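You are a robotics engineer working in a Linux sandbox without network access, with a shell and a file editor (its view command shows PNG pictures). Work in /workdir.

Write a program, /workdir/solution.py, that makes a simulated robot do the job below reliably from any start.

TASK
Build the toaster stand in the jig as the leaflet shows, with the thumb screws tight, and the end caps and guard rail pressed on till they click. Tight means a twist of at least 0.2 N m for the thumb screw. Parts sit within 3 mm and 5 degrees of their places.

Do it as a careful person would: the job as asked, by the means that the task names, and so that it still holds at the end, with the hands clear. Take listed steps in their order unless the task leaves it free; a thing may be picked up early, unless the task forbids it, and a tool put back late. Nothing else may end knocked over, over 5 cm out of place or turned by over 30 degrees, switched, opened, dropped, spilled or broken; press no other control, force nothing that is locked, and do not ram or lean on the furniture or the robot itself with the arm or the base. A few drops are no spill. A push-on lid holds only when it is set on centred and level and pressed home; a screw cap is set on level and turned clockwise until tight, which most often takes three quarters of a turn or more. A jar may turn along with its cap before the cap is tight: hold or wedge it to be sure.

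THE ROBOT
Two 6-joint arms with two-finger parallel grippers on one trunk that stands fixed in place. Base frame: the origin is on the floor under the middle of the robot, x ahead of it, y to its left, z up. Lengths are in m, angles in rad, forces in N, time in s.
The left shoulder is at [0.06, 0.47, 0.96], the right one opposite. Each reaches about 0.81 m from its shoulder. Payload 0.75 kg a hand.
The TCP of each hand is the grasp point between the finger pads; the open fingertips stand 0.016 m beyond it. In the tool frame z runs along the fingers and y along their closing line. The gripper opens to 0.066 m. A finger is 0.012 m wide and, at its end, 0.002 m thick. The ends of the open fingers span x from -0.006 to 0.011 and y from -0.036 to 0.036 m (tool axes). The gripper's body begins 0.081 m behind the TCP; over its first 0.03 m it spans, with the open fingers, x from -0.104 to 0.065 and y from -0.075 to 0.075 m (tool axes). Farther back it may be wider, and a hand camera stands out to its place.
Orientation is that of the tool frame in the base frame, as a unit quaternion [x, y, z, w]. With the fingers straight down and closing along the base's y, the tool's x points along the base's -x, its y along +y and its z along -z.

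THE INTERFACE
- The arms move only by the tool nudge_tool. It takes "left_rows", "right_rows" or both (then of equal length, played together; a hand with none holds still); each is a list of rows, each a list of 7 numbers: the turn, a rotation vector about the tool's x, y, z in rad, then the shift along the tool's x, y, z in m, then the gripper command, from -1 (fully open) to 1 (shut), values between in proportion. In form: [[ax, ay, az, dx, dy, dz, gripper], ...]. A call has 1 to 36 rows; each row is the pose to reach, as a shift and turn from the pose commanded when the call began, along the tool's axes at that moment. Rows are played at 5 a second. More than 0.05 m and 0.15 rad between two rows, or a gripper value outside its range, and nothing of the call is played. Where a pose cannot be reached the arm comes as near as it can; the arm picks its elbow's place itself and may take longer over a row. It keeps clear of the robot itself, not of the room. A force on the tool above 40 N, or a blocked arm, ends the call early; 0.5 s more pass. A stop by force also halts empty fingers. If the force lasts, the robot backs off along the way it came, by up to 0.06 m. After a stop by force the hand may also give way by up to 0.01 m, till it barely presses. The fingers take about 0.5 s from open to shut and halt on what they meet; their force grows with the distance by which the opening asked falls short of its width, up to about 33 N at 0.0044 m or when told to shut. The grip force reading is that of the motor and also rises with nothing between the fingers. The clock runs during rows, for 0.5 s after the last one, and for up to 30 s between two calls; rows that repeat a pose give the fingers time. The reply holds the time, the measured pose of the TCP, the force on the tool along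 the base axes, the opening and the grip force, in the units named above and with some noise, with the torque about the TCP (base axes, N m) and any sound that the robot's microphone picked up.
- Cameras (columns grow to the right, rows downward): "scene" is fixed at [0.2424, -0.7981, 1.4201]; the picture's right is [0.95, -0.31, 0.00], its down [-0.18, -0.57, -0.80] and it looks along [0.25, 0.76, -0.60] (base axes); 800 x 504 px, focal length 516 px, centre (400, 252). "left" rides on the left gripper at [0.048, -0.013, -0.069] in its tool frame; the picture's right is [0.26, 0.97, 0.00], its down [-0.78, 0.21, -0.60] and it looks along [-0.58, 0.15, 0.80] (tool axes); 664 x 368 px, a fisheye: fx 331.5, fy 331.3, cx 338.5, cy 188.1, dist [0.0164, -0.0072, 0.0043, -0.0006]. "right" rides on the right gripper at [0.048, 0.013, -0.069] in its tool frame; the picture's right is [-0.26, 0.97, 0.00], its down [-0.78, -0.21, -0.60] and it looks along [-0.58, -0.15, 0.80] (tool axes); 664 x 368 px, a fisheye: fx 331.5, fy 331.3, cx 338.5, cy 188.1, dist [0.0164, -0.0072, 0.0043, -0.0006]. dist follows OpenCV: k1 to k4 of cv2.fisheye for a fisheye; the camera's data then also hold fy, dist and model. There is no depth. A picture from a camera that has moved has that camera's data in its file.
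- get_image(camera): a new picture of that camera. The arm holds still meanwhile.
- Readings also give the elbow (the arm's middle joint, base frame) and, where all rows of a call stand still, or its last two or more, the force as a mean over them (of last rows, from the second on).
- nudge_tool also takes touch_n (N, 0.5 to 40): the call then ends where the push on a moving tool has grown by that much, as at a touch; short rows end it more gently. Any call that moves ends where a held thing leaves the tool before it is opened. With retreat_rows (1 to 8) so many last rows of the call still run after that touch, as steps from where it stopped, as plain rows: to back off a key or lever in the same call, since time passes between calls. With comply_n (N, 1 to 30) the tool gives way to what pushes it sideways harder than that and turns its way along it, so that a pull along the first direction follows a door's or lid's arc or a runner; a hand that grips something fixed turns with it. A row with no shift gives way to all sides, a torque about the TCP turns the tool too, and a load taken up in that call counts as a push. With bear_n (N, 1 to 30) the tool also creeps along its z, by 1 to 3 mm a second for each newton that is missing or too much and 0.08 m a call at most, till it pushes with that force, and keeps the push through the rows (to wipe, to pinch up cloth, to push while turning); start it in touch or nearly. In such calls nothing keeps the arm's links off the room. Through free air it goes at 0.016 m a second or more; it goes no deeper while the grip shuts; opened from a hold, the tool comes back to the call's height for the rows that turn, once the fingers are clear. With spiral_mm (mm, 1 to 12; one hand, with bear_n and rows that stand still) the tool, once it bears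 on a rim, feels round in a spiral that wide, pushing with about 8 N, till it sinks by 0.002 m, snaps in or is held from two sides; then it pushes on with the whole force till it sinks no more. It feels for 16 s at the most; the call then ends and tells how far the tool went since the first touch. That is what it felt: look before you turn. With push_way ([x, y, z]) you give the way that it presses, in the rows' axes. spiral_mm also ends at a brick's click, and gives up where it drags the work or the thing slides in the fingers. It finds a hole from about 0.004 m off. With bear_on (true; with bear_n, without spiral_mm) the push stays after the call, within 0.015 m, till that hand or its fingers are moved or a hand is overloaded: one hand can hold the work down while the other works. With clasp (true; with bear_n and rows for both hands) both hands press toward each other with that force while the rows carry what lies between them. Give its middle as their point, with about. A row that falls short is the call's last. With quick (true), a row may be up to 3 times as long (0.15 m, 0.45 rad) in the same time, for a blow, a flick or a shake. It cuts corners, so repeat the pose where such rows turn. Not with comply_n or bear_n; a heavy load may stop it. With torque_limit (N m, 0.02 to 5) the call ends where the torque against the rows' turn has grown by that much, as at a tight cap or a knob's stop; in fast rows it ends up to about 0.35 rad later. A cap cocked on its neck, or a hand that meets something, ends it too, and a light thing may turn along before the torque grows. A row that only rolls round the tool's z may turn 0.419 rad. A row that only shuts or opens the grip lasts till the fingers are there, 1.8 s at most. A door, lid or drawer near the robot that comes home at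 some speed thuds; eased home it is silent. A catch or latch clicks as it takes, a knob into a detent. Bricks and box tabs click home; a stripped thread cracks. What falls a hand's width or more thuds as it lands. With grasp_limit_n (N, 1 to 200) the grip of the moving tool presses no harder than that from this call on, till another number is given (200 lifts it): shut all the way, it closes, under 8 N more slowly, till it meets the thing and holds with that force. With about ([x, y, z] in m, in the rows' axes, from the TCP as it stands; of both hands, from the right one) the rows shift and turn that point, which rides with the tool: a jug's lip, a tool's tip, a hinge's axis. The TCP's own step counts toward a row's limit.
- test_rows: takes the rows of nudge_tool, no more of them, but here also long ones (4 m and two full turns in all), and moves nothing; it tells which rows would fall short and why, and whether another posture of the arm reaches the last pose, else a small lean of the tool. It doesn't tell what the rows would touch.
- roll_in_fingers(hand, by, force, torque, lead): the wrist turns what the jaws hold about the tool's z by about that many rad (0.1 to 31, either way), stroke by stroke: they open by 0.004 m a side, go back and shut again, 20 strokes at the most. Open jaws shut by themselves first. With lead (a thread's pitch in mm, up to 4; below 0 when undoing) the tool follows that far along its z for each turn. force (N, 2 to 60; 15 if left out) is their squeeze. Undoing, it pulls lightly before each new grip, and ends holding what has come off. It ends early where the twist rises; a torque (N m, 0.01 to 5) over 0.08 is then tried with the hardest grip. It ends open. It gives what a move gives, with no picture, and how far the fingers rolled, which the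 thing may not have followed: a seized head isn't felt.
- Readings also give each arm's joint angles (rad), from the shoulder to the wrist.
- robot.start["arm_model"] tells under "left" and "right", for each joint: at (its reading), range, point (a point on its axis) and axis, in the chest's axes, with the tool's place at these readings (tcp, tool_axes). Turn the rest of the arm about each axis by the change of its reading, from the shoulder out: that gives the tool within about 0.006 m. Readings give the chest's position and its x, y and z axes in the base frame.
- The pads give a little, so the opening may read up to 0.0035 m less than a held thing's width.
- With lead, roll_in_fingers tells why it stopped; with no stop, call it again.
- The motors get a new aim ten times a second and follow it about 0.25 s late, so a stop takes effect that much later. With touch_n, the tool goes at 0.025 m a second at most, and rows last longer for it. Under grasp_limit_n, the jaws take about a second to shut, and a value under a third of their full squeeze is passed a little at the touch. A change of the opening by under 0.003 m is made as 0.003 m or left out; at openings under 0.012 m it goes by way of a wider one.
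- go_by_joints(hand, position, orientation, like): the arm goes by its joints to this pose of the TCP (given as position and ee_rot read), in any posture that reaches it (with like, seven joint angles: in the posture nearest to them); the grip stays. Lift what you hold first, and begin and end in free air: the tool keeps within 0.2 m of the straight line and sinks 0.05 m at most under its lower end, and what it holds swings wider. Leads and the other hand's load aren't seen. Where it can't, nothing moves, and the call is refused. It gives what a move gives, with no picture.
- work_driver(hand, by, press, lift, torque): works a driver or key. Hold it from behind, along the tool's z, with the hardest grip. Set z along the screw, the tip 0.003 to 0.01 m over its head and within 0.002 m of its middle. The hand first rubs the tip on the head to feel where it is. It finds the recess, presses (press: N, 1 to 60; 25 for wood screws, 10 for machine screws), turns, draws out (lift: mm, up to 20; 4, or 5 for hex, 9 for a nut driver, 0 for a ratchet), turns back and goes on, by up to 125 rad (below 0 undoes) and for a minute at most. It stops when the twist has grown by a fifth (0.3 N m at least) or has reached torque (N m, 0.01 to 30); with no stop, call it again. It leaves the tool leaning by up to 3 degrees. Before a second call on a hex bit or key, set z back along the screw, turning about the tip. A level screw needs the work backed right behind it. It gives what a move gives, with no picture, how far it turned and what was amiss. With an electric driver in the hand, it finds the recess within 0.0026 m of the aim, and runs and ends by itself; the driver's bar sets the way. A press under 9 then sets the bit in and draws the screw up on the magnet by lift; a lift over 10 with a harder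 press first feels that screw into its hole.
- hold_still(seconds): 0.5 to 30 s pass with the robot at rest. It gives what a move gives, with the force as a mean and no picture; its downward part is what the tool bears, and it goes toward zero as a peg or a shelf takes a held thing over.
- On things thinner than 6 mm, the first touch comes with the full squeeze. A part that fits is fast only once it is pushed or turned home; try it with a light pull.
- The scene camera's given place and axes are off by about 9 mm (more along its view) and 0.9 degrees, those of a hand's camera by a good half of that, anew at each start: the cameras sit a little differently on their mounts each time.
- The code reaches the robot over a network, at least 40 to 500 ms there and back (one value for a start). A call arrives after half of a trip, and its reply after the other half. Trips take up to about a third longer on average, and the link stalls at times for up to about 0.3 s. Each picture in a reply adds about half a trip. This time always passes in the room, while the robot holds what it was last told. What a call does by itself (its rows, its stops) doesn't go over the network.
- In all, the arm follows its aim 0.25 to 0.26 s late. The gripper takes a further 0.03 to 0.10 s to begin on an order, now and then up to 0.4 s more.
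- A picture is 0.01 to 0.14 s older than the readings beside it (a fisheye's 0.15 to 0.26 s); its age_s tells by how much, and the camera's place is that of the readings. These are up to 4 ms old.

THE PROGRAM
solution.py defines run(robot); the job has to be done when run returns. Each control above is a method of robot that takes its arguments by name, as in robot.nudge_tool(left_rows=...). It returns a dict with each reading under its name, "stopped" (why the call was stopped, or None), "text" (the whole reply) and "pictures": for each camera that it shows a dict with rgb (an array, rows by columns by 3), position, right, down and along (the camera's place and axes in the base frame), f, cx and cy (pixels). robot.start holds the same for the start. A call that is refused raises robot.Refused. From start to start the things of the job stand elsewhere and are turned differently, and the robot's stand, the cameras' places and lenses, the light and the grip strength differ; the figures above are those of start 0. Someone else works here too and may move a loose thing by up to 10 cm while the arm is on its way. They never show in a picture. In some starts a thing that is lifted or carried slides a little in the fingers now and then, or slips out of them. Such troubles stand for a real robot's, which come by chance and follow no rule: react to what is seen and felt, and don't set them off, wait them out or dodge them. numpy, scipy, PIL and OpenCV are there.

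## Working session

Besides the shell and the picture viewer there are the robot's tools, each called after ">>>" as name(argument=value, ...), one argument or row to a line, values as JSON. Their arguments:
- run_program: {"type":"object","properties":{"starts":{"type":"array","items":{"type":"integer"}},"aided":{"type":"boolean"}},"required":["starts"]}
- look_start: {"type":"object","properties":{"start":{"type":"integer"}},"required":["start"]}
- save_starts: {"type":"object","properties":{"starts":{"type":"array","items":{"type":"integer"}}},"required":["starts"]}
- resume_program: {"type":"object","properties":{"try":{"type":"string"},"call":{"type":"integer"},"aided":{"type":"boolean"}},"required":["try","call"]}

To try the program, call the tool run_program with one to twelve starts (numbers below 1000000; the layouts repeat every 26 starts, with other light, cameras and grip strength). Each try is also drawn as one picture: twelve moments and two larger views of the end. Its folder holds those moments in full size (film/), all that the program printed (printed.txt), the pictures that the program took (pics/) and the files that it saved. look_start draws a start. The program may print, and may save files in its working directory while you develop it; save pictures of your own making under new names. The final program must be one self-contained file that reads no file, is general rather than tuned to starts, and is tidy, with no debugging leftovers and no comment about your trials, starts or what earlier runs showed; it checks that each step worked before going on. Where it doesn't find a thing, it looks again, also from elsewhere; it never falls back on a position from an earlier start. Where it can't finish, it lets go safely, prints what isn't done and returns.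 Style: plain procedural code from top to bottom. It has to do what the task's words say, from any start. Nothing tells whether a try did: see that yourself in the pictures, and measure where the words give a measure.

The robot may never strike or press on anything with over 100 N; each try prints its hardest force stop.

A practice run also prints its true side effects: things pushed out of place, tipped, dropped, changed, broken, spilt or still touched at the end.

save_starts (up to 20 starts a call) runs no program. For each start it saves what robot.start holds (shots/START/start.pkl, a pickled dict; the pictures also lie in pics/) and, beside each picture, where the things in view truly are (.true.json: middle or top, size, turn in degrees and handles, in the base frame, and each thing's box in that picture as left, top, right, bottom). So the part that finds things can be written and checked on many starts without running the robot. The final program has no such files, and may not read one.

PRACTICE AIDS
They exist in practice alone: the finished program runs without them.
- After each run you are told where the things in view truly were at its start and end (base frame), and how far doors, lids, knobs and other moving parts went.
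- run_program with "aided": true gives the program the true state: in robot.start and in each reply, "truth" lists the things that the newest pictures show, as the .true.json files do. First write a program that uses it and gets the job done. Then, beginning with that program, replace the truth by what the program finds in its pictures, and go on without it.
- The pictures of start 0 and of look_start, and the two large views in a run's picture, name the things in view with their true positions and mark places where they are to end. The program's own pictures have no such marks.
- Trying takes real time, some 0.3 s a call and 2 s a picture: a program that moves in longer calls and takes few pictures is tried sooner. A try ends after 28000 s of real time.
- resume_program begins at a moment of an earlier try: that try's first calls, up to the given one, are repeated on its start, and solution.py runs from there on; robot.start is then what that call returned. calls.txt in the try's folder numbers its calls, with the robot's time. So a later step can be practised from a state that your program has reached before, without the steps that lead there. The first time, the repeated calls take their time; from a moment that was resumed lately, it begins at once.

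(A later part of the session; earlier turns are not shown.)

```bash
cd /workdir; ls; wc -l src/*.py
```

```text
L.sh
__pycache__
ba0.py
ba1.pkl
ba1.py
ba2.py
build.py
chk.py
clean.py
dev.py
devx.py
e1.py
e2.py
e3.py
e4.py
e5.py
e6.py
fake.py
final.py
fing.pkl
fing.py
fing2.py
geom.py
kin1.py
kin2.py
lg.py
mkfull.sh
pics
runs
sheet.py
shots
solution.py
src
src_bak1
src_bak2
src_bak3
src_bak4
src_bak5
src_bak6
src_bak7
src_bak8
src_bak9
start0
sub.py
t1.py
t10.py
t11.py
t12.py
t13.py
t14.py
t15.py
t16.py
t17.py
t18.py
t19.py
t2.py
t20.py
t21.py
t3.py
t30.py
t31.py
t32.py
t33.py
t34.py
t35.py
t36.py
t37.py
t38.py
t39.py
t4.py
t40.py
t41.py
t42.py
t43.py
t44.py
t45.py
t46.py
t47.py
t48.py
t49.py
t5.py
t50.py
t51.py
t52.py
t53.py
t54.py
t55.py
t56.py
t57.py
t6.py
t60.py
t61.py
t62.py
t63.py
t64.py
t65.py
t66.py
t67.py
t68.py
t69.py
t7.py
t70.py
t71.py
t72.py
t73.py
t74.py
t75.py
t76.py
t8.py
t9.py
tr.py
v
   254 src/a_base.py
   135 src/b_forms.py
   255 src/c_vision.py
   125 src/d_arms.py
   355 src/e_world.py
   218 src/f_plan.py
   156 src/g_move.py
   118 src/h_look.py
   319 src/i_find.py
   378 src/j_grasp.py
    93 src/k_seats.py
   553 src/l_hands.py
   172 src/m_fasten.py
   324 src/z_job.py
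  3455 total
```

```bash
cd /workdir; cat src/l_hands.py
```

```text
# ---------------------------------------------------------------- keeping track

PADS = np.array([0.003, 0, 0.008])


def landmarks():
    return [thing for thing in world.things if thing.kind not in SMALL and not in_hand(thing)]


def look_at(camera, *things, but=None):
    """Take a picture and fit the large things and these to it; gives the view."""
    return look(camera, [*(other for other in landmarks() if not any(other is thing for thing in (*things, but))), *things])


def watch(arm, thing, points, before, close=False):
    """A picture of some points of a thing from a new side, in a list that is empty if the hand finds no way to one."""
    near, far = (0.1, 0.22) if close or thing.kind in SMALL else (0.2, 0.38)
    eyes = [view.pose[:3, 3] for view in before]
    if arm.held or not (go_to_see(arm, points, near, far, eyes, 10 * DEG) or go_to_see(arm, points, far, 2 * far, eyes, 10 * DEG)):
        return []
    return [look_at(arm.name, but=thing)]


def take_views(thing, views):
    for view in views:
        measure_things(view, [thing])
        trace("view", view.camera, view.fits[thing.name], snap(view))  #D
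    take_reading(world.reading)


def doubt_between(thing, other, points):
    """How unsure the places of some of a thing's points are, sideways, as seen from another body."""
    T, rates = place(thing), rates_between(thing, other)
    sideways = [(step_at(T[:3, 3], point) @ rates)[3:5] for point in carry(T, points)]
    return max(np.sqrt(np.linalg.eigvalsh(J @ world.spread @ J.T)[-1]) for J in sideways)


def unsettle_stand():
    for thing in landmarks():
        if thing.done or thing.kind == "jig":
            unsettle(thing, 0.1, 0.4)


def slip_of(thing, turn_deg, shift_mm):
    """The spread of a held thing that may have turned about the closing line and slid between the pads."""
    tool = place(thing.parent)
    M = step_at(carry(tool, PADS), place(thing)[:3, 3]) @ both(tool[:3, :3])
    pried = 2.5 if thing.kind in ("shelf", "rail") else 1
    return M @ size_of(turn_deg * np.array([0.4 * pried, 1, 0.4]), shift_mm * np.array([1, 0.3, 1])) @ M.T


def swings_in_hand(arm, attempt):
    """Poses into which the held thing may have swung about the closing line; more of them with each attempt."""
    swings = (0, 20, -20, 45, -45, 75, -75) if arm.held.kind in SMALL else (0, 10, -10, 22, -22, 34, -34, 46, -46, 60, -60)
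    return [turned(place(arm.held), swing * DEG * arm.pose[:3, 1], carry(arm.pose, PADS)) for swing in swings[:3 + 4 * attempt]]


def best_fit(thing, views, starts, spread):
    return max((fit_near(thing, views, start, spread) for start in starts), key=lambda each: each.merit)


def see_snapped(arm):
    """A brace held by its edges has snapped flat between the pads; its holes show which way it has rolled."""
    thing, views = arm.held, [look_at(arm.name)]
    T, pads = place(thing), carry(arm.pose, PADS)
    for end in carry(T, tips_of("brace")):
        views += watch(other_arm(arm), thing, end + np.outer((0, 0.015), Z), views, close=True)
    flat = turned(T, np.arctan2(T[:3, 2] @ arm.pose[:3, 1], T[:3, 1] @ arm.pose[:3, 1]) * T[:3, 0])
    starts = [turned(flat, swing * DEG * arm.pose[:3, 1], pads) for swing in (0, 8, -8, 18, -18)]
    flat = best_fit(thing, views, starts, slip_of(thing, 6, 4)).pose
    options = [flat, turned(flat, np.pi / 2 * flat[:3, 0])]
    holes = [np.array([lay_on([view], BRACE_HOLES, T, size_of(0.1, 0.7), thing_hulls(thing))[2:] for view in views]) for T in options]
    trace("holes", holes[0].ravel(), holes[1].ravel())  #D
    thing.pose = inverse(arm.pose) @ options[int(np.argmax([(seen[:, 0] - 0.45) @ seen[:, 1] for seen in holes]))]
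    arm.width, thing.lodged = 15 * MM, False
    loosen(thing, slip_of(thing, 1.5, 1.5))
    take_views(thing, views)
    raise Trouble("it has snapped round in the fingers")


def see_held(arm, views=None):
    """Find how the held thing sits in the fingers; if it seems to have shifted, the other hand looks too."""
    if arm.held.kind == "brace" and arm.width > 0.02 and arm.opening < 0.0155:
        see_snapped(arm)
    thing, views = arm.held, views or [look_at(arm.name)]
    slack = 2.5 if thing.kind in SMALL else 1.5
    for attempt in range(4):
        best = near = fit_near(thing, views, place(thing), slip_of(thing, slack, 1.5))
        if near.fit < 0.72 and near.count >= 12:
            far = best_fit(thing, views, swings_in_hand(arm, attempt), slip_of(thing, 4 * slack, 4))
            best = far if far.fit > near.fit + 0.1 and far.merit > near.merit else near
            trace("held far", far.fit, far.count, step_between(place(thing), far.pose) * np.repeat([1 / DEG, 1 / MM], 3))  #D
        trace("held", near.fit, near.count, in_hand_text(arm))  #D
        if near.fit > 0.58 or near.count < 12 if best is near else best.fit > np.clip(near.fit + 0.2, 0.5, 0.62) and len(views) > 1:
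            if best is not near:
                thing.pose = inverse(arm.pose) @ best.pose
            loosen(thing, slip_of(thing, slack, 1.5))
            return take_views(thing, views)
        for view in views[-1:]: snap(view)  #D
        if attempt < 3:
            views = views + watch(other_arm(arm), thing, carry(arm.pose, PADS), views)
    if thing.kind in SMALL:
        set_aside(arm)
    raise Trouble("it has shifted in the fingers")


def see_rail(arm, views):
    """Find the held rail in the other hand's pictures; it rolls about its wire, which its own hand cannot see."""
    rail, T, pads = arm.held, place(arm.held), carry(arm.pose, PADS)
    roll = step_at(pads, T[:3, 3]) @ np.append(3 * DEG * T[:3, 0], (0, 0, 0))
    spread, best = slip_of(rail, 2, 1.5) + np.outer(roll, roll) + size_of(0.5, (1.5, 1.5, 3)), Record(pose=T, fit=0)
    for width in (1, 1, 2, 4) if views else ():
        starts = [turned(T, swing * arm.pose[:3, 1], pads) for swing in RANDOM.normal(0, 4 * width * DEG, 25)]
        starts = [turned(start, RANDOM.normal(0, 8 * width * DEG) * start[:3, 0], pads) for start in starts]
        best = best_fit(rail, views, [best_fit(rail, views, starts + [best.pose] * 4, spread).pose] * 8, 0.3 * spread)
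        trace("rail", best.fit, best.count, step_between(T, best.pose) * np.repeat([1 / DEG, 1 / MM], 3))  #D
        if best.fit > 0.82:
            break
    if best.fit < 0.64:
        raise Trouble("it has shifted in the fingers")
    rail.pose = inverse(arm.pose) @ turned(T, step_between(T, best.pose)[:3], pads)
    loosen(rail, slack_of(rail, best.pose, 2))
    learn(rates_between(rail, mounted("shelf")[0]), step_between(place(rail), best.pose), slack_of(rail, best.pose, 0.2))


# ---------------------------------------------------------------- taking and leaving

def go_to(arm, T):
    """Travel to a pose; if the other arm is in the way, it makes room."""
    q, other = readings_for(arm, T), other_arm(arm)
    if leeway(q) < -0.08:
        raise Trouble("it is out of reach")
    if not other.held and gap_between(arm, q) < FAR:
        park(other)
    wide = ((0.036, 800), (0.029, 2000)) if load_of(arm) > HEAVY else ()
    if not travel(arm, q, (*wide, (0.025, 400), (0.019, 1200), (0.013, 1200))):
        if not other.held:
            park(other)
        if not travel(arm, q, ((0.013, 1200), (0.008, 2400))):
            raise Trouble("there is no way there")


def approach(arm, target, back, tolerance):
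    """Bring the pads to a pose, or to some way before it, along the fingers."""
    return bring(arm, backed(target, back), [PADS], target[:3, 2], tolerance, 3)


def close_on(thing, grip):
    """Go for a thing and shut the fingers on it."""
    arm, opening = grip.arm, grip.width + 2 * grip.margin
    arm.grip = grip_for(opening)
    go_to(arm, backed(place(thing) @ grip.tool, BACK_OFF))
    if in_hand(thing):
        loosen(thing, slip_of(thing, 1.5, 1.5))
    else:
        unsettle(thing, 1.5 if thing.kind in SMALL else 0.4, 1.5)
    for back, tolerance in ((0.02, 1.5 * MM), (0, 1.2 * MM)):
        view = look_at(arm.name, thing)
        trace("before", thing.name, view.fits[thing.name], snap(view))  #D
        if belies(view, thing):
            trouble = "it is not where it was"
            break
        if not approach(arm, place(thing) @ grip.tool, back, tolerance):
            trouble = "the fingers have met something"
            break
    else:
        set_grip(arm, 1.0)
        arm.width, arm.grip_cost, trouble = grip.width, grip.cost, "the fingers have missed it"
        trace("shut", arm.opening / MM, "of", grip.width / MM)  #D
        if max(grip.width - 4.5 * MM, 0.3 * grip.width) < arm.opening < grip.width + 1.6 * MM:
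            return
        set_grip(arm, grip_for(max(opening, arm.opening + 0.006)))
    glide(arm, backed(place(thing) @ grip.tool, BACK_OFF))
    if not in_hand(thing) and thing.kind != "jig":
        forget(thing)
    raise Trouble(trouble)


def note_held(arm, thing, grip):
    """The fingers have drawn the thing between them."""
    attach(thing, arm)
    arm.held, arm.borne, wanted = thing, 1.0, inverse(grip.tool)
    loosen(thing, slip_of(thing, 1.5, 1))
    step = step_at(thing.pose[:3, 3], PADS) @ step_between(thing.pose, wanted)
    rates = np.zeros((3, len(world.spread)))
    rates[:, thing.slot] = step_at(thing.pose[:3, 3], PADS)[[0, 2, 4]]
    world.spread[thing.slot, thing.slot] += np.diag([step[0], 0, step[2], 0, step[4], 0]) ** 2
    learn(rates, step[[0, 2, 4]], np.diag([1.5 * DEG, 1.5 * DEG, 0.5 * MM]) ** 2)
    thing.G0 = (arm, thing.pose.copy())  #D


def let_go(arm, opening, parent=None, spread=None):
    """Open the fingers and back off along them."""
    thing = arm.held
    if thing:
        attach(thing, parent)
        loosen(thing, size_of(1.5, 1.5) if spread is None else spread, middle_of(thing.form, place(thing)))
    arm.held = None
    set_grip(arm, grip_for(opening))
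    glide(arm, backed(arm.pose, BACK_OFF))


def wiggle(arm, start, target, radius, twist=0.0):
    """Go from one pose to another in a widening and narrowing spiral."""
    step, shares = step_between(start, target), np.linspace(0, 1, 24)
    sizes, angles = np.sin((0.25 + 0.75 * shares) * np.pi), 23 * shares * np.pi / 4
    poses = [moved(start, share * step + size * np.array([0, 0, twist * np.sin(0.6 * a), radius * np.cos(a), radius * np.sin(a), 0]))
             for share, size, a in zip(shares, sizes, angles)]
    follow(arm, readings_for(arm, poses), free=False)


def way_out(thing):
    """The first shift that lifts a thing most freely from among the others."""
    arm, placed = in_hand(thing), obstacles([thing])
    ways = [Z, unit(0.1 * Z - arm.pose[:3, 2])] + [unit((np.cos(a), np.sin(a), rise)) for rise in (2, 0.8) for a in np.arange(8) * np.pi / 4]
    balls = np.vstack([placed_balls(place(thing), thing.form.balls), placed_balls(arm.pose, hand_balls(arm, arm.opening))])
    before = room_gap(balls[:, None], placed)
    steps = np.linspace(0.15, 1, 7) * PICK_LIFTS[thing.kind]
    rubbing = [np.maximum(np.minimum(before, 2 * MM) - room_gap((balls + np.append(way, 0) * steps[:, None, None])[:, :, None], placed),
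                          0).max(1).sum() + 0.01 * (1 - way[2]) for way in ways]
    return ways[int(np.argmin(rubbing))] * PICK_LIFTS[thing.kind]


def comes_along(arm, tray, height):
    """Whether a tray has risen with the part that is being drawn out of it."""
    unsettle(tray, 0.4, 1.5)
    views, T = [look_at(arm.name)], place(tray)
    M = step_at(middle_of(arm.held.form, place(arm.held)), T[:3, 3])
    lying = fit_near(tray, views, T, slack_of(tray, T, 1))
    risen = lying if lying.fit > 0.72 else fit_near(tray, views, raised(T, 0.8 * height), M @ size_of(250 * height, 300 * height) @ M.T)
    trace("tray", lying.fit, lying.count, risen.fit, snap(views[0]))  #D
    return risen.fit > max(lying.fit + 0.1, 0.6)


def draw_out(arm, bearer):
    """Lift the held part out of its hole; if it binds there, set it back and shake it loose."""
    thing, start, tray = arm.held, arm.pose, bearer if "tray" in bearer.kind else None
    for radius in np.array([2.5 * (thing.kind == "rail" or not tray), 2.5, 3.5, 4.5]) * MM:
        last = start
        for height in (0.011, 0.024):
            if radius:
                wiggle(arm, last, raised(start, height), radius, 1.5 * DEG)
            else:
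                glide(arm, raised(start, height), speed=0.2)
            last = raised(start, height)
            if tray and comes_along(arm, tray, height):
                break
        else:
            return glide(arm, raised(start, PICK_LIFTS[thing.kind]), speed=0.25)
        glide(arm, start, speed=0.15, free=False)
    let_go(arm, arm.width + 2 * MARGINS[-1], tray)
    raise Trouble("it sticks in its tray")


def draw_forth(shelf, grip):
    """Draw the shelf along its tray to where the fingers can come straight down on its pocket."""
    arm, tray = grip.arm, shelf.parent
    close_on(shelf, grip)
    start = shelf.home = place(shelf)
    note_held(arm, shelf, grip)
    arm.borne, hold = 0.4, inverse(shelf.pose)
    glide(arm, raised(start, 0.004) @ hold, raised(drawn_forth(start), 0.004) @ hold, speed=0.15, free=False)
    arm.borne = 0.0
    glide(arm, drawn_forth(start) @ hold, speed=0.15, free=False)
    let_go(arm, grip.width + 2 * grip.margin)
    set_place(shelf, drawn_forth(start), size_of((0.2, 0.2, 3), (4, 4, 0.4)))
    if tray:
        unsettle(tray, 0.5, 2)
    if not shows(look_at(arm.name), shelf):
        forget(shelf)
        raise Trouble("it has not come along")


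def rake(thing, plan):
    """Press the tips of the shut fingers lightly on a thing and drag it along."""
    arm, shift = plan.first.arm, plan.to.pose[:3, 3] - place(thing)[:3, 3]
    arm.grip, thing.raked = 1.0, thing.raked + 1
    go_to(arm, backed(place(thing) @ plan.first.tool, BACK_OFF))
    unsettle(thing, 1.5, 1.5)
    if not belies(look_at(arm.name, thing), thing):
        T = place(thing) @ plan.first.tool
        approach(arm, raised(T, 0.003), 0, 1.5 * MM)
        glide(arm, raised(T, -0.004), shifted(raised(T, -0.004), shift), shifted(raised(T, 0.004), shift), speed=0.15, free=False)
        glide(arm, backed(arm.pose, BACK_OFF))
        set_place(thing, shifted(place(thing), shift), size_of((1, 1, 10), (4, 4, 0.5)), thing.parent)
    arm.grip = -1.0
    forget(thing)


def slide_jig(socket, target):
    """Draw the jig along the table till one of its front sockets is at a place, in short steps and watching it."""
    jig, lead, stops = things_of("jig")[0], 0.0, 0
    plan = drawing_plan(jig, [jig.pose], grips_of("jig").tools[:, 1, 3] * socket[1] > 0)
    if not plan:
        raise Trouble("the jig's socket is out of reach")
    arm = plan.first.arm
    close_on(jig, plan.first)
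    hold = inverse(jig.pose) @ arm.pose
    for _ in range(14):
        rest, before = (target - carry(jig.pose, socket)) * (1, 1, 0), arm.pose[:3, 3]
        trace("slide", rest / MM, lead / MM, yaw_of(jig.pose) / DEG)  #D
        if norm(rest) < 3.5 * MM or arm.opening < 0.02 or stops > 1:
            break
        length = min(norm(rest), 0.01) + lead
        stops += not glide(arm, shifted(jig.pose @ hold, length * unit(rest)), speed=0.15, free=False)
        went = (arm.pose[:3, 3] - before) * (1, 1, 0)
        lead, jig.pose = np.clip(length - went @ unit(rest) - 2 * MM, 0, 0.035), shifted(jig.pose, went)
        for thing in landmarks():
            if thing.parent is None:
                unsettle(thing, *((0.3 + 120 * norm(went), 1 + 300 * norm(went)) if thing is jig else (0.3, 1.5)))
        unsettle_stand()
        for camera in ("scene", arm.name):
            look_at(camera)
    glide(arm, jig.pose @ hold, free=False)
    let_go(arm, plan.first.width + 2 * plan.first.margin)
    unsettle(jig, 0.3, 1)
    look_at(arm.name)


def tip_up(arm):
    """Raise the shelf by its pocket till it all but hangs from the fingers, then lift it."""
    tools = tipping(place(arm.held)) @ inverse(arm.held.pose)
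    arm.borne = 0.5
    follow(arm, paced(arm, [arm.q, *readings_for(arm, raised(tools[1:-1], -MM))], 0.4), free=False)
    arm.borne = 1.0
    glide(arm, tools[-1], speed=0.25)


def pick_up(thing, grip):
    arm, bearer = grip.arm, thing.parent
    close_on(thing, grip)
    thing.home, loose = place(thing), lies_loose(thing)
    note_held(arm, thing, grip)
    if thing.kind == "shelf":
        tip_up(arm)
    elif loose:
        glide(arm, shifted(arm.pose, way_out(thing)), speed=0.25)
    elif bearer and (thing.lodged or thing.kind in ("rail", "screw", "hook")):
        draw_out(arm, bearer)
    else:
        glide(arm, raised(arm.pose, PICK_LIFTS[thing.kind]), speed=0.25)
    trace("lifted", arm.opening / MM)  #D
    for other in world.things:
        if not other.done and other is not thing and norm(middle_of(other.form, place(other)) - thing.home[:3, 3]) < 0.2:
            unsettle(other, 0.3, 1.2 if other is bearer else 0.5)
    see_held(arm)


def carry_to(arm, T):
    go_to(arm, T @ inverse(arm.held.pose))


def pass_over(thing, plan):
    """Pass a thing from one hand to the other in the air."""
    giver, taker = plan.first.arm, plan.last.arm
    carry_to(giver, plan.to.pose)
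    views = [look_at(giver.name)]
    if thing.kind == "shelf":
        views += watch(taker, thing, carry(place(thing), [plan.last.tool[:3, 3], thing.form.centre]), [])
    see_held(giver, views)
    grip = Record(**{**vars(plan.last), "margin": MARGINS[thing.kind in SMALL]})
    close_on(thing, grip)
    giver.held = None
    set_grip(giver, grip_for(giver.width + 2 * grip.margin))
    note_held(taker, thing, grip)
    glide(giver, backed(giver.pose, BACK_OFF))
    park(giver)
    see_held(taker)


def put_down(arm, T, margin):
    """Leave the held thing at rest in a pose."""
    thing = arm.held
    carry_to(arm, raised(T, 0.03))
    see_held(arm)
    bring(arm, raised(T, 0.008) @ inverse(thing.pose), thing.pose[None, :3, 3], -Z, 2 * MM, 2)
    glide(arm, raised(T, -0.001) @ inverse(thing.pose), free=False)
    let_go(arm, arm.width + 2 * margin, spread=size_of(6, 3))
    thing.lodged, thing.moves = False, thing.moves + 1
    view = look_at(arm.name, thing)
    trace("put down", view.fits[thing.name], snap(view))  #D
    if not shows(view, thing):
        forget(thing)
        raise Trouble("it has rolled away")
    note_bearers()


def set_aside(arm):
    """Be rid of the held thing: a small one is let go just over a free floor, another goes back to where it was."""
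    thing, spots = arm.held, np.array(floor_spots())
    if thing.kind in SMALL and len(spots):
        turns = Rotation.random(2500, rng=RANDOM).as_matrix()
        poses, above, beside = laid_at(thing, spots[RANDOM.integers(len(spots), size=len(turns))], turns)
        costs = 60 * (turns @ thing.form.centre)[:, 2] - 60 * (turns @ thing.form.corners.T)[:, 2].min(1)
        costs += 6 * ramp(above, 0.012, 0.004) + 9 * (beside < MM)
        tools = raised(poses, 0.002) @ inverse(thing.pose)
        for _ in range(8):
            tight = room_gap(hand_at(arm, tools, np.full(len(tools), arm.opening + 0.016)), obstacles([thing])) < 2.5 * MM
            tools[tight, 2, 3] += 0.002
            costs += 0.6 * tight
        costs += 9 * tight + reach_cost(arm, 0, tools, raised(tools, 0.03), backed(tools, BACK_OFF))
        go_to(arm, raised(tools[costs.argmin()], 0.03))
        glide(arm, tools[costs.argmin()], speed=0.2, free=False)
    else:
        way = tipping(thing.home)[::-1] if thing.kind == "shelf" else [raised(thing.home, PICK_LIFTS[thing.kind]), thing.home]
        carry_to(arm, way[0])
        glide(arm, *(T @ inverse(thing.pose) for T in way[1:]), speed=0.2, free=False)
    let_go(arm, arm.opening + 0.016)
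    forget(thing)


# ---------------------------------------------------------------- fitting a part into its seat

def gauge(arm, seat):
    """Look, also with the other hand, until it is sure enough how the held part stands to its seat."""
    thing, other, tips = arm.held, other_arm(arm), tips_of(seat.kind)
    points = np.vstack([carry(place(thing), tips), carry(raised(goal_of(seat), DEPTHS[thing.kind]), tips)])
    views = [look_at(arm.name)]
    views += watch(other, thing, points, views)
    if seat.kind == "rail" or seat.kind == "brace" and arm.width > 0.02:
        for end in ends_of(seat.kind, raised(goal_of(seat), DEPTHS[seat.kind])) * 2:
            views += watch(other, thing, end, views, close=True)
    if seat.kind == "rail":
        return see_rail(arm, views[1:])
    see_held(arm, views)
    for _ in range(2):
        trace("doubt", doubt_between(thing, seat.base, tips) / MM)  #D
        if doubt_between(thing, seat.base, tips) > (0.8 if thing.kind in SMALL else 0.6) * MM:
            more = watch(other, thing, points, views)
            take_views(thing, more)
            views += more


def height_over(thing, goal):
    tips = tips_of(thing.kind)
    return carry(inverse(goal) @ place(thing), tips)[:, 2].mean() - tips[:, 2].mean()


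def sink(arm, seat, turns):
    """Lower the held part into its seat; False if it stays on top."""
    thing, depth, opening = arm.held, DEPTHS[seat.kind], arm.opening
    goal = goal_of(seat, turns)
    tips = carry(thing.pose, tips_of(thing.kind))

    def tool_at(height):
        return raised(goal, height) @ inverse(thing.pose)

    bring(arm, tool_at(depth + 0.004), tips, -Z, 0.9 * MM, 5)
    height, lowest = depth + 0.004, seat.rest - 3 * MM
    while height > lowest:
        lower = max(height - (0.01 if height > depth else 0.008), lowest)
        glide(arm, tool_at(lower), start=tool_at(height), speed=0.15, free=False)
        height = lower
        trace("sink", height / MM, "is", height_over(thing, goal) / MM, off_target(arm, tool_at(height), tips, -Z)[0] / MM, arm.opening / MM)  #D
        for radius in (2.5 * MM, 4.5 * MM, None):
            if arm.opening < opening - 3.5 * MM:
                return False
            if height_over(thing, goal) < max(height, seat.rest) + 3.5 * MM:
                break
            if radius is None:
                return False
            wiggle(arm, tool_at(height), tool_at(height), radius, 0.3 * radius / max(np.ptp(tips, axis=0).max() / 2, 0.02))
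            trace("wiggled", height_over(thing, goal) / MM)  #D
    return True


def misfit(seat, T):
    """How far a part at this pose is from its seat, where 1 is the most that may be."""
    steps = np.array([step_between(goal_of(seat, k), T) for k in range(TURNS.get(seat.kind, 1))])
    if not seat.fast:
        steps[:, 5] -= np.clip(steps[:, 5], 0, seat.rest)
    if seat.kind == "screw":
        steps[:, 2] = 0
    leaning = np.linalg.norm(steps[:, :3], axis=1) / ((12 if seat.kind in SMALL else 4.5) * DEG)
    return np.maximum(leaning, np.linalg.norm(steps[:, 3:], axis=1) / (2.8 * MM)).min()


def whereabouts(thing, seat, turns, views):
    """Where the pictures show a part: in its seat, unless another pose fits them clearly better."""
    goal, depth = raised(goal_of(seat, turns), seat.rest * (not seat.fast)), DEPTHS[seat.kind]
    best = fit_near(thing, views, goal, slack_of(thing, goal, 0.8))
    best.astray = False
    if best.fit < 0.88:
        starts = [place(thing), raised(goal, depth / 3), raised(goal, 0.8 * depth)]
        if seat.kind == "rail":
            for side, tip in itertools.product(SIDES, carry(goal, tips_of("rail"))):
                starts += [turned(goal, side * 3 * DEG * Z, tip), turned(goal, side * 10 * DEG * goal[:3, 0], tip + 0.061 * Z)]
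        stray = best_fit(thing, views, starts, slack_of(thing, goal, 4))
        stray.astray = misfit(seat, stray.pose) > 1
        trace("where", best.fit, best.count, "stray", stray.fit, stray.count, step_between(goal, stray.pose) * np.repeat([1 / DEG, 1 / MM], 3))  #D
        if stray.fit > max(best.fit + 0.06, 0.6) and stray.merit > best.merit:
            best = stray
    best.seated = best.fit > 0.58 and not best.astray
    return best


def has_gone_astray(arm, seat, turns):
    """Whether the held part is seen beside its seat; the other hand looks at a brace's far end and at both of the rail's."""
    thing, views = arm.held, [look_at(name) for name in HANDS if name != arm.name or seat.kind != "rail"]
    ends = sorted(ends_of(seat.kind, goal_of(seat)), key=lambda end: -norm(end[0] - arm.pose[:3, 3]))
    for end in ends[:{"brace": 1, "rail": 2}.get(seat.kind, 0)]:
        views += watch(other_arm(arm), thing, end, [], close=True)
        snap(views[-1])  #D
    found = whereabouts(thing, seat, turns, views)
    return found.astray or found.fit < 0.5 and found.count > 100


def lift_off(arm, seat, turns):
    """Raise the held part till it is clear of its seat."""
    glide(arm, raised(arm.pose, DEPTHS[seat.kind] + 0.012 - height_over(arm.held, goal_of(seat, turns))), free=False)


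def set_in(arm, seat, turns):
    """Bring the held part over its seat and lower it in."""
    thing, clicks, planned = arm.held, world.clicks, arm.held.pose
    carry_to(arm, raised(goal_of(seat, turns), DEPTHS[seat.kind] + 0.012))
    mark_point("hover")  #D
    for _ in range(3):
        gauge(arm, seat)
        if norm(step_between(planned, thing.pose)[:3]) > (15 if thing.kind in SMALL else 8) * DEG:
            raise Trouble("it has turned in the fingers")
        sunk = sink(arm, seat, turns)
        unsettle_stand()
        if world.clicks > clicks or sunk and not has_gone_astray(arm, seat, turns):
            return
        lift_off(arm, seat, turns)
    raise Trouble("it does not go in")


def seen_in(arm, thing, seat, turns):
    """Look whether a part that has been let go is in its seat, and from other sides if that is in doubt.

    A hook's head looks much alike from all sides, so its wire has to be seen as well.
    """
    hook, views = seat.kind == "hook", [look_at(name, but=thing) for name in HANDS]
    points = carry(goal_of(seat), HOOK_POINTS if hook else np.vstack([tips_of(seat.kind), thing.form.centre]))
    if hook:
        views = watch(arm, thing, points, views) or views
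    for watcher in (arm, other_arm(arm), None):
        found = whereabouts(thing, seat, turns, views)
        if found.seated and found.fit > 0.74 * hook or not watcher:
            break
        views += watch(watcher, thing, points, views)
    trace("seen", seat.name, found.fit, found.count, found.seated)  #D
    if found.fit > 0.58 + 0.06 * hook:
        set_place(thing, found.pose, slack_of(thing, found.pose, 1), seat.base)
        take_views(thing, views)
        return found.seated
    for view in views: snap(view)  #D
    forget(thing)
    return False
```

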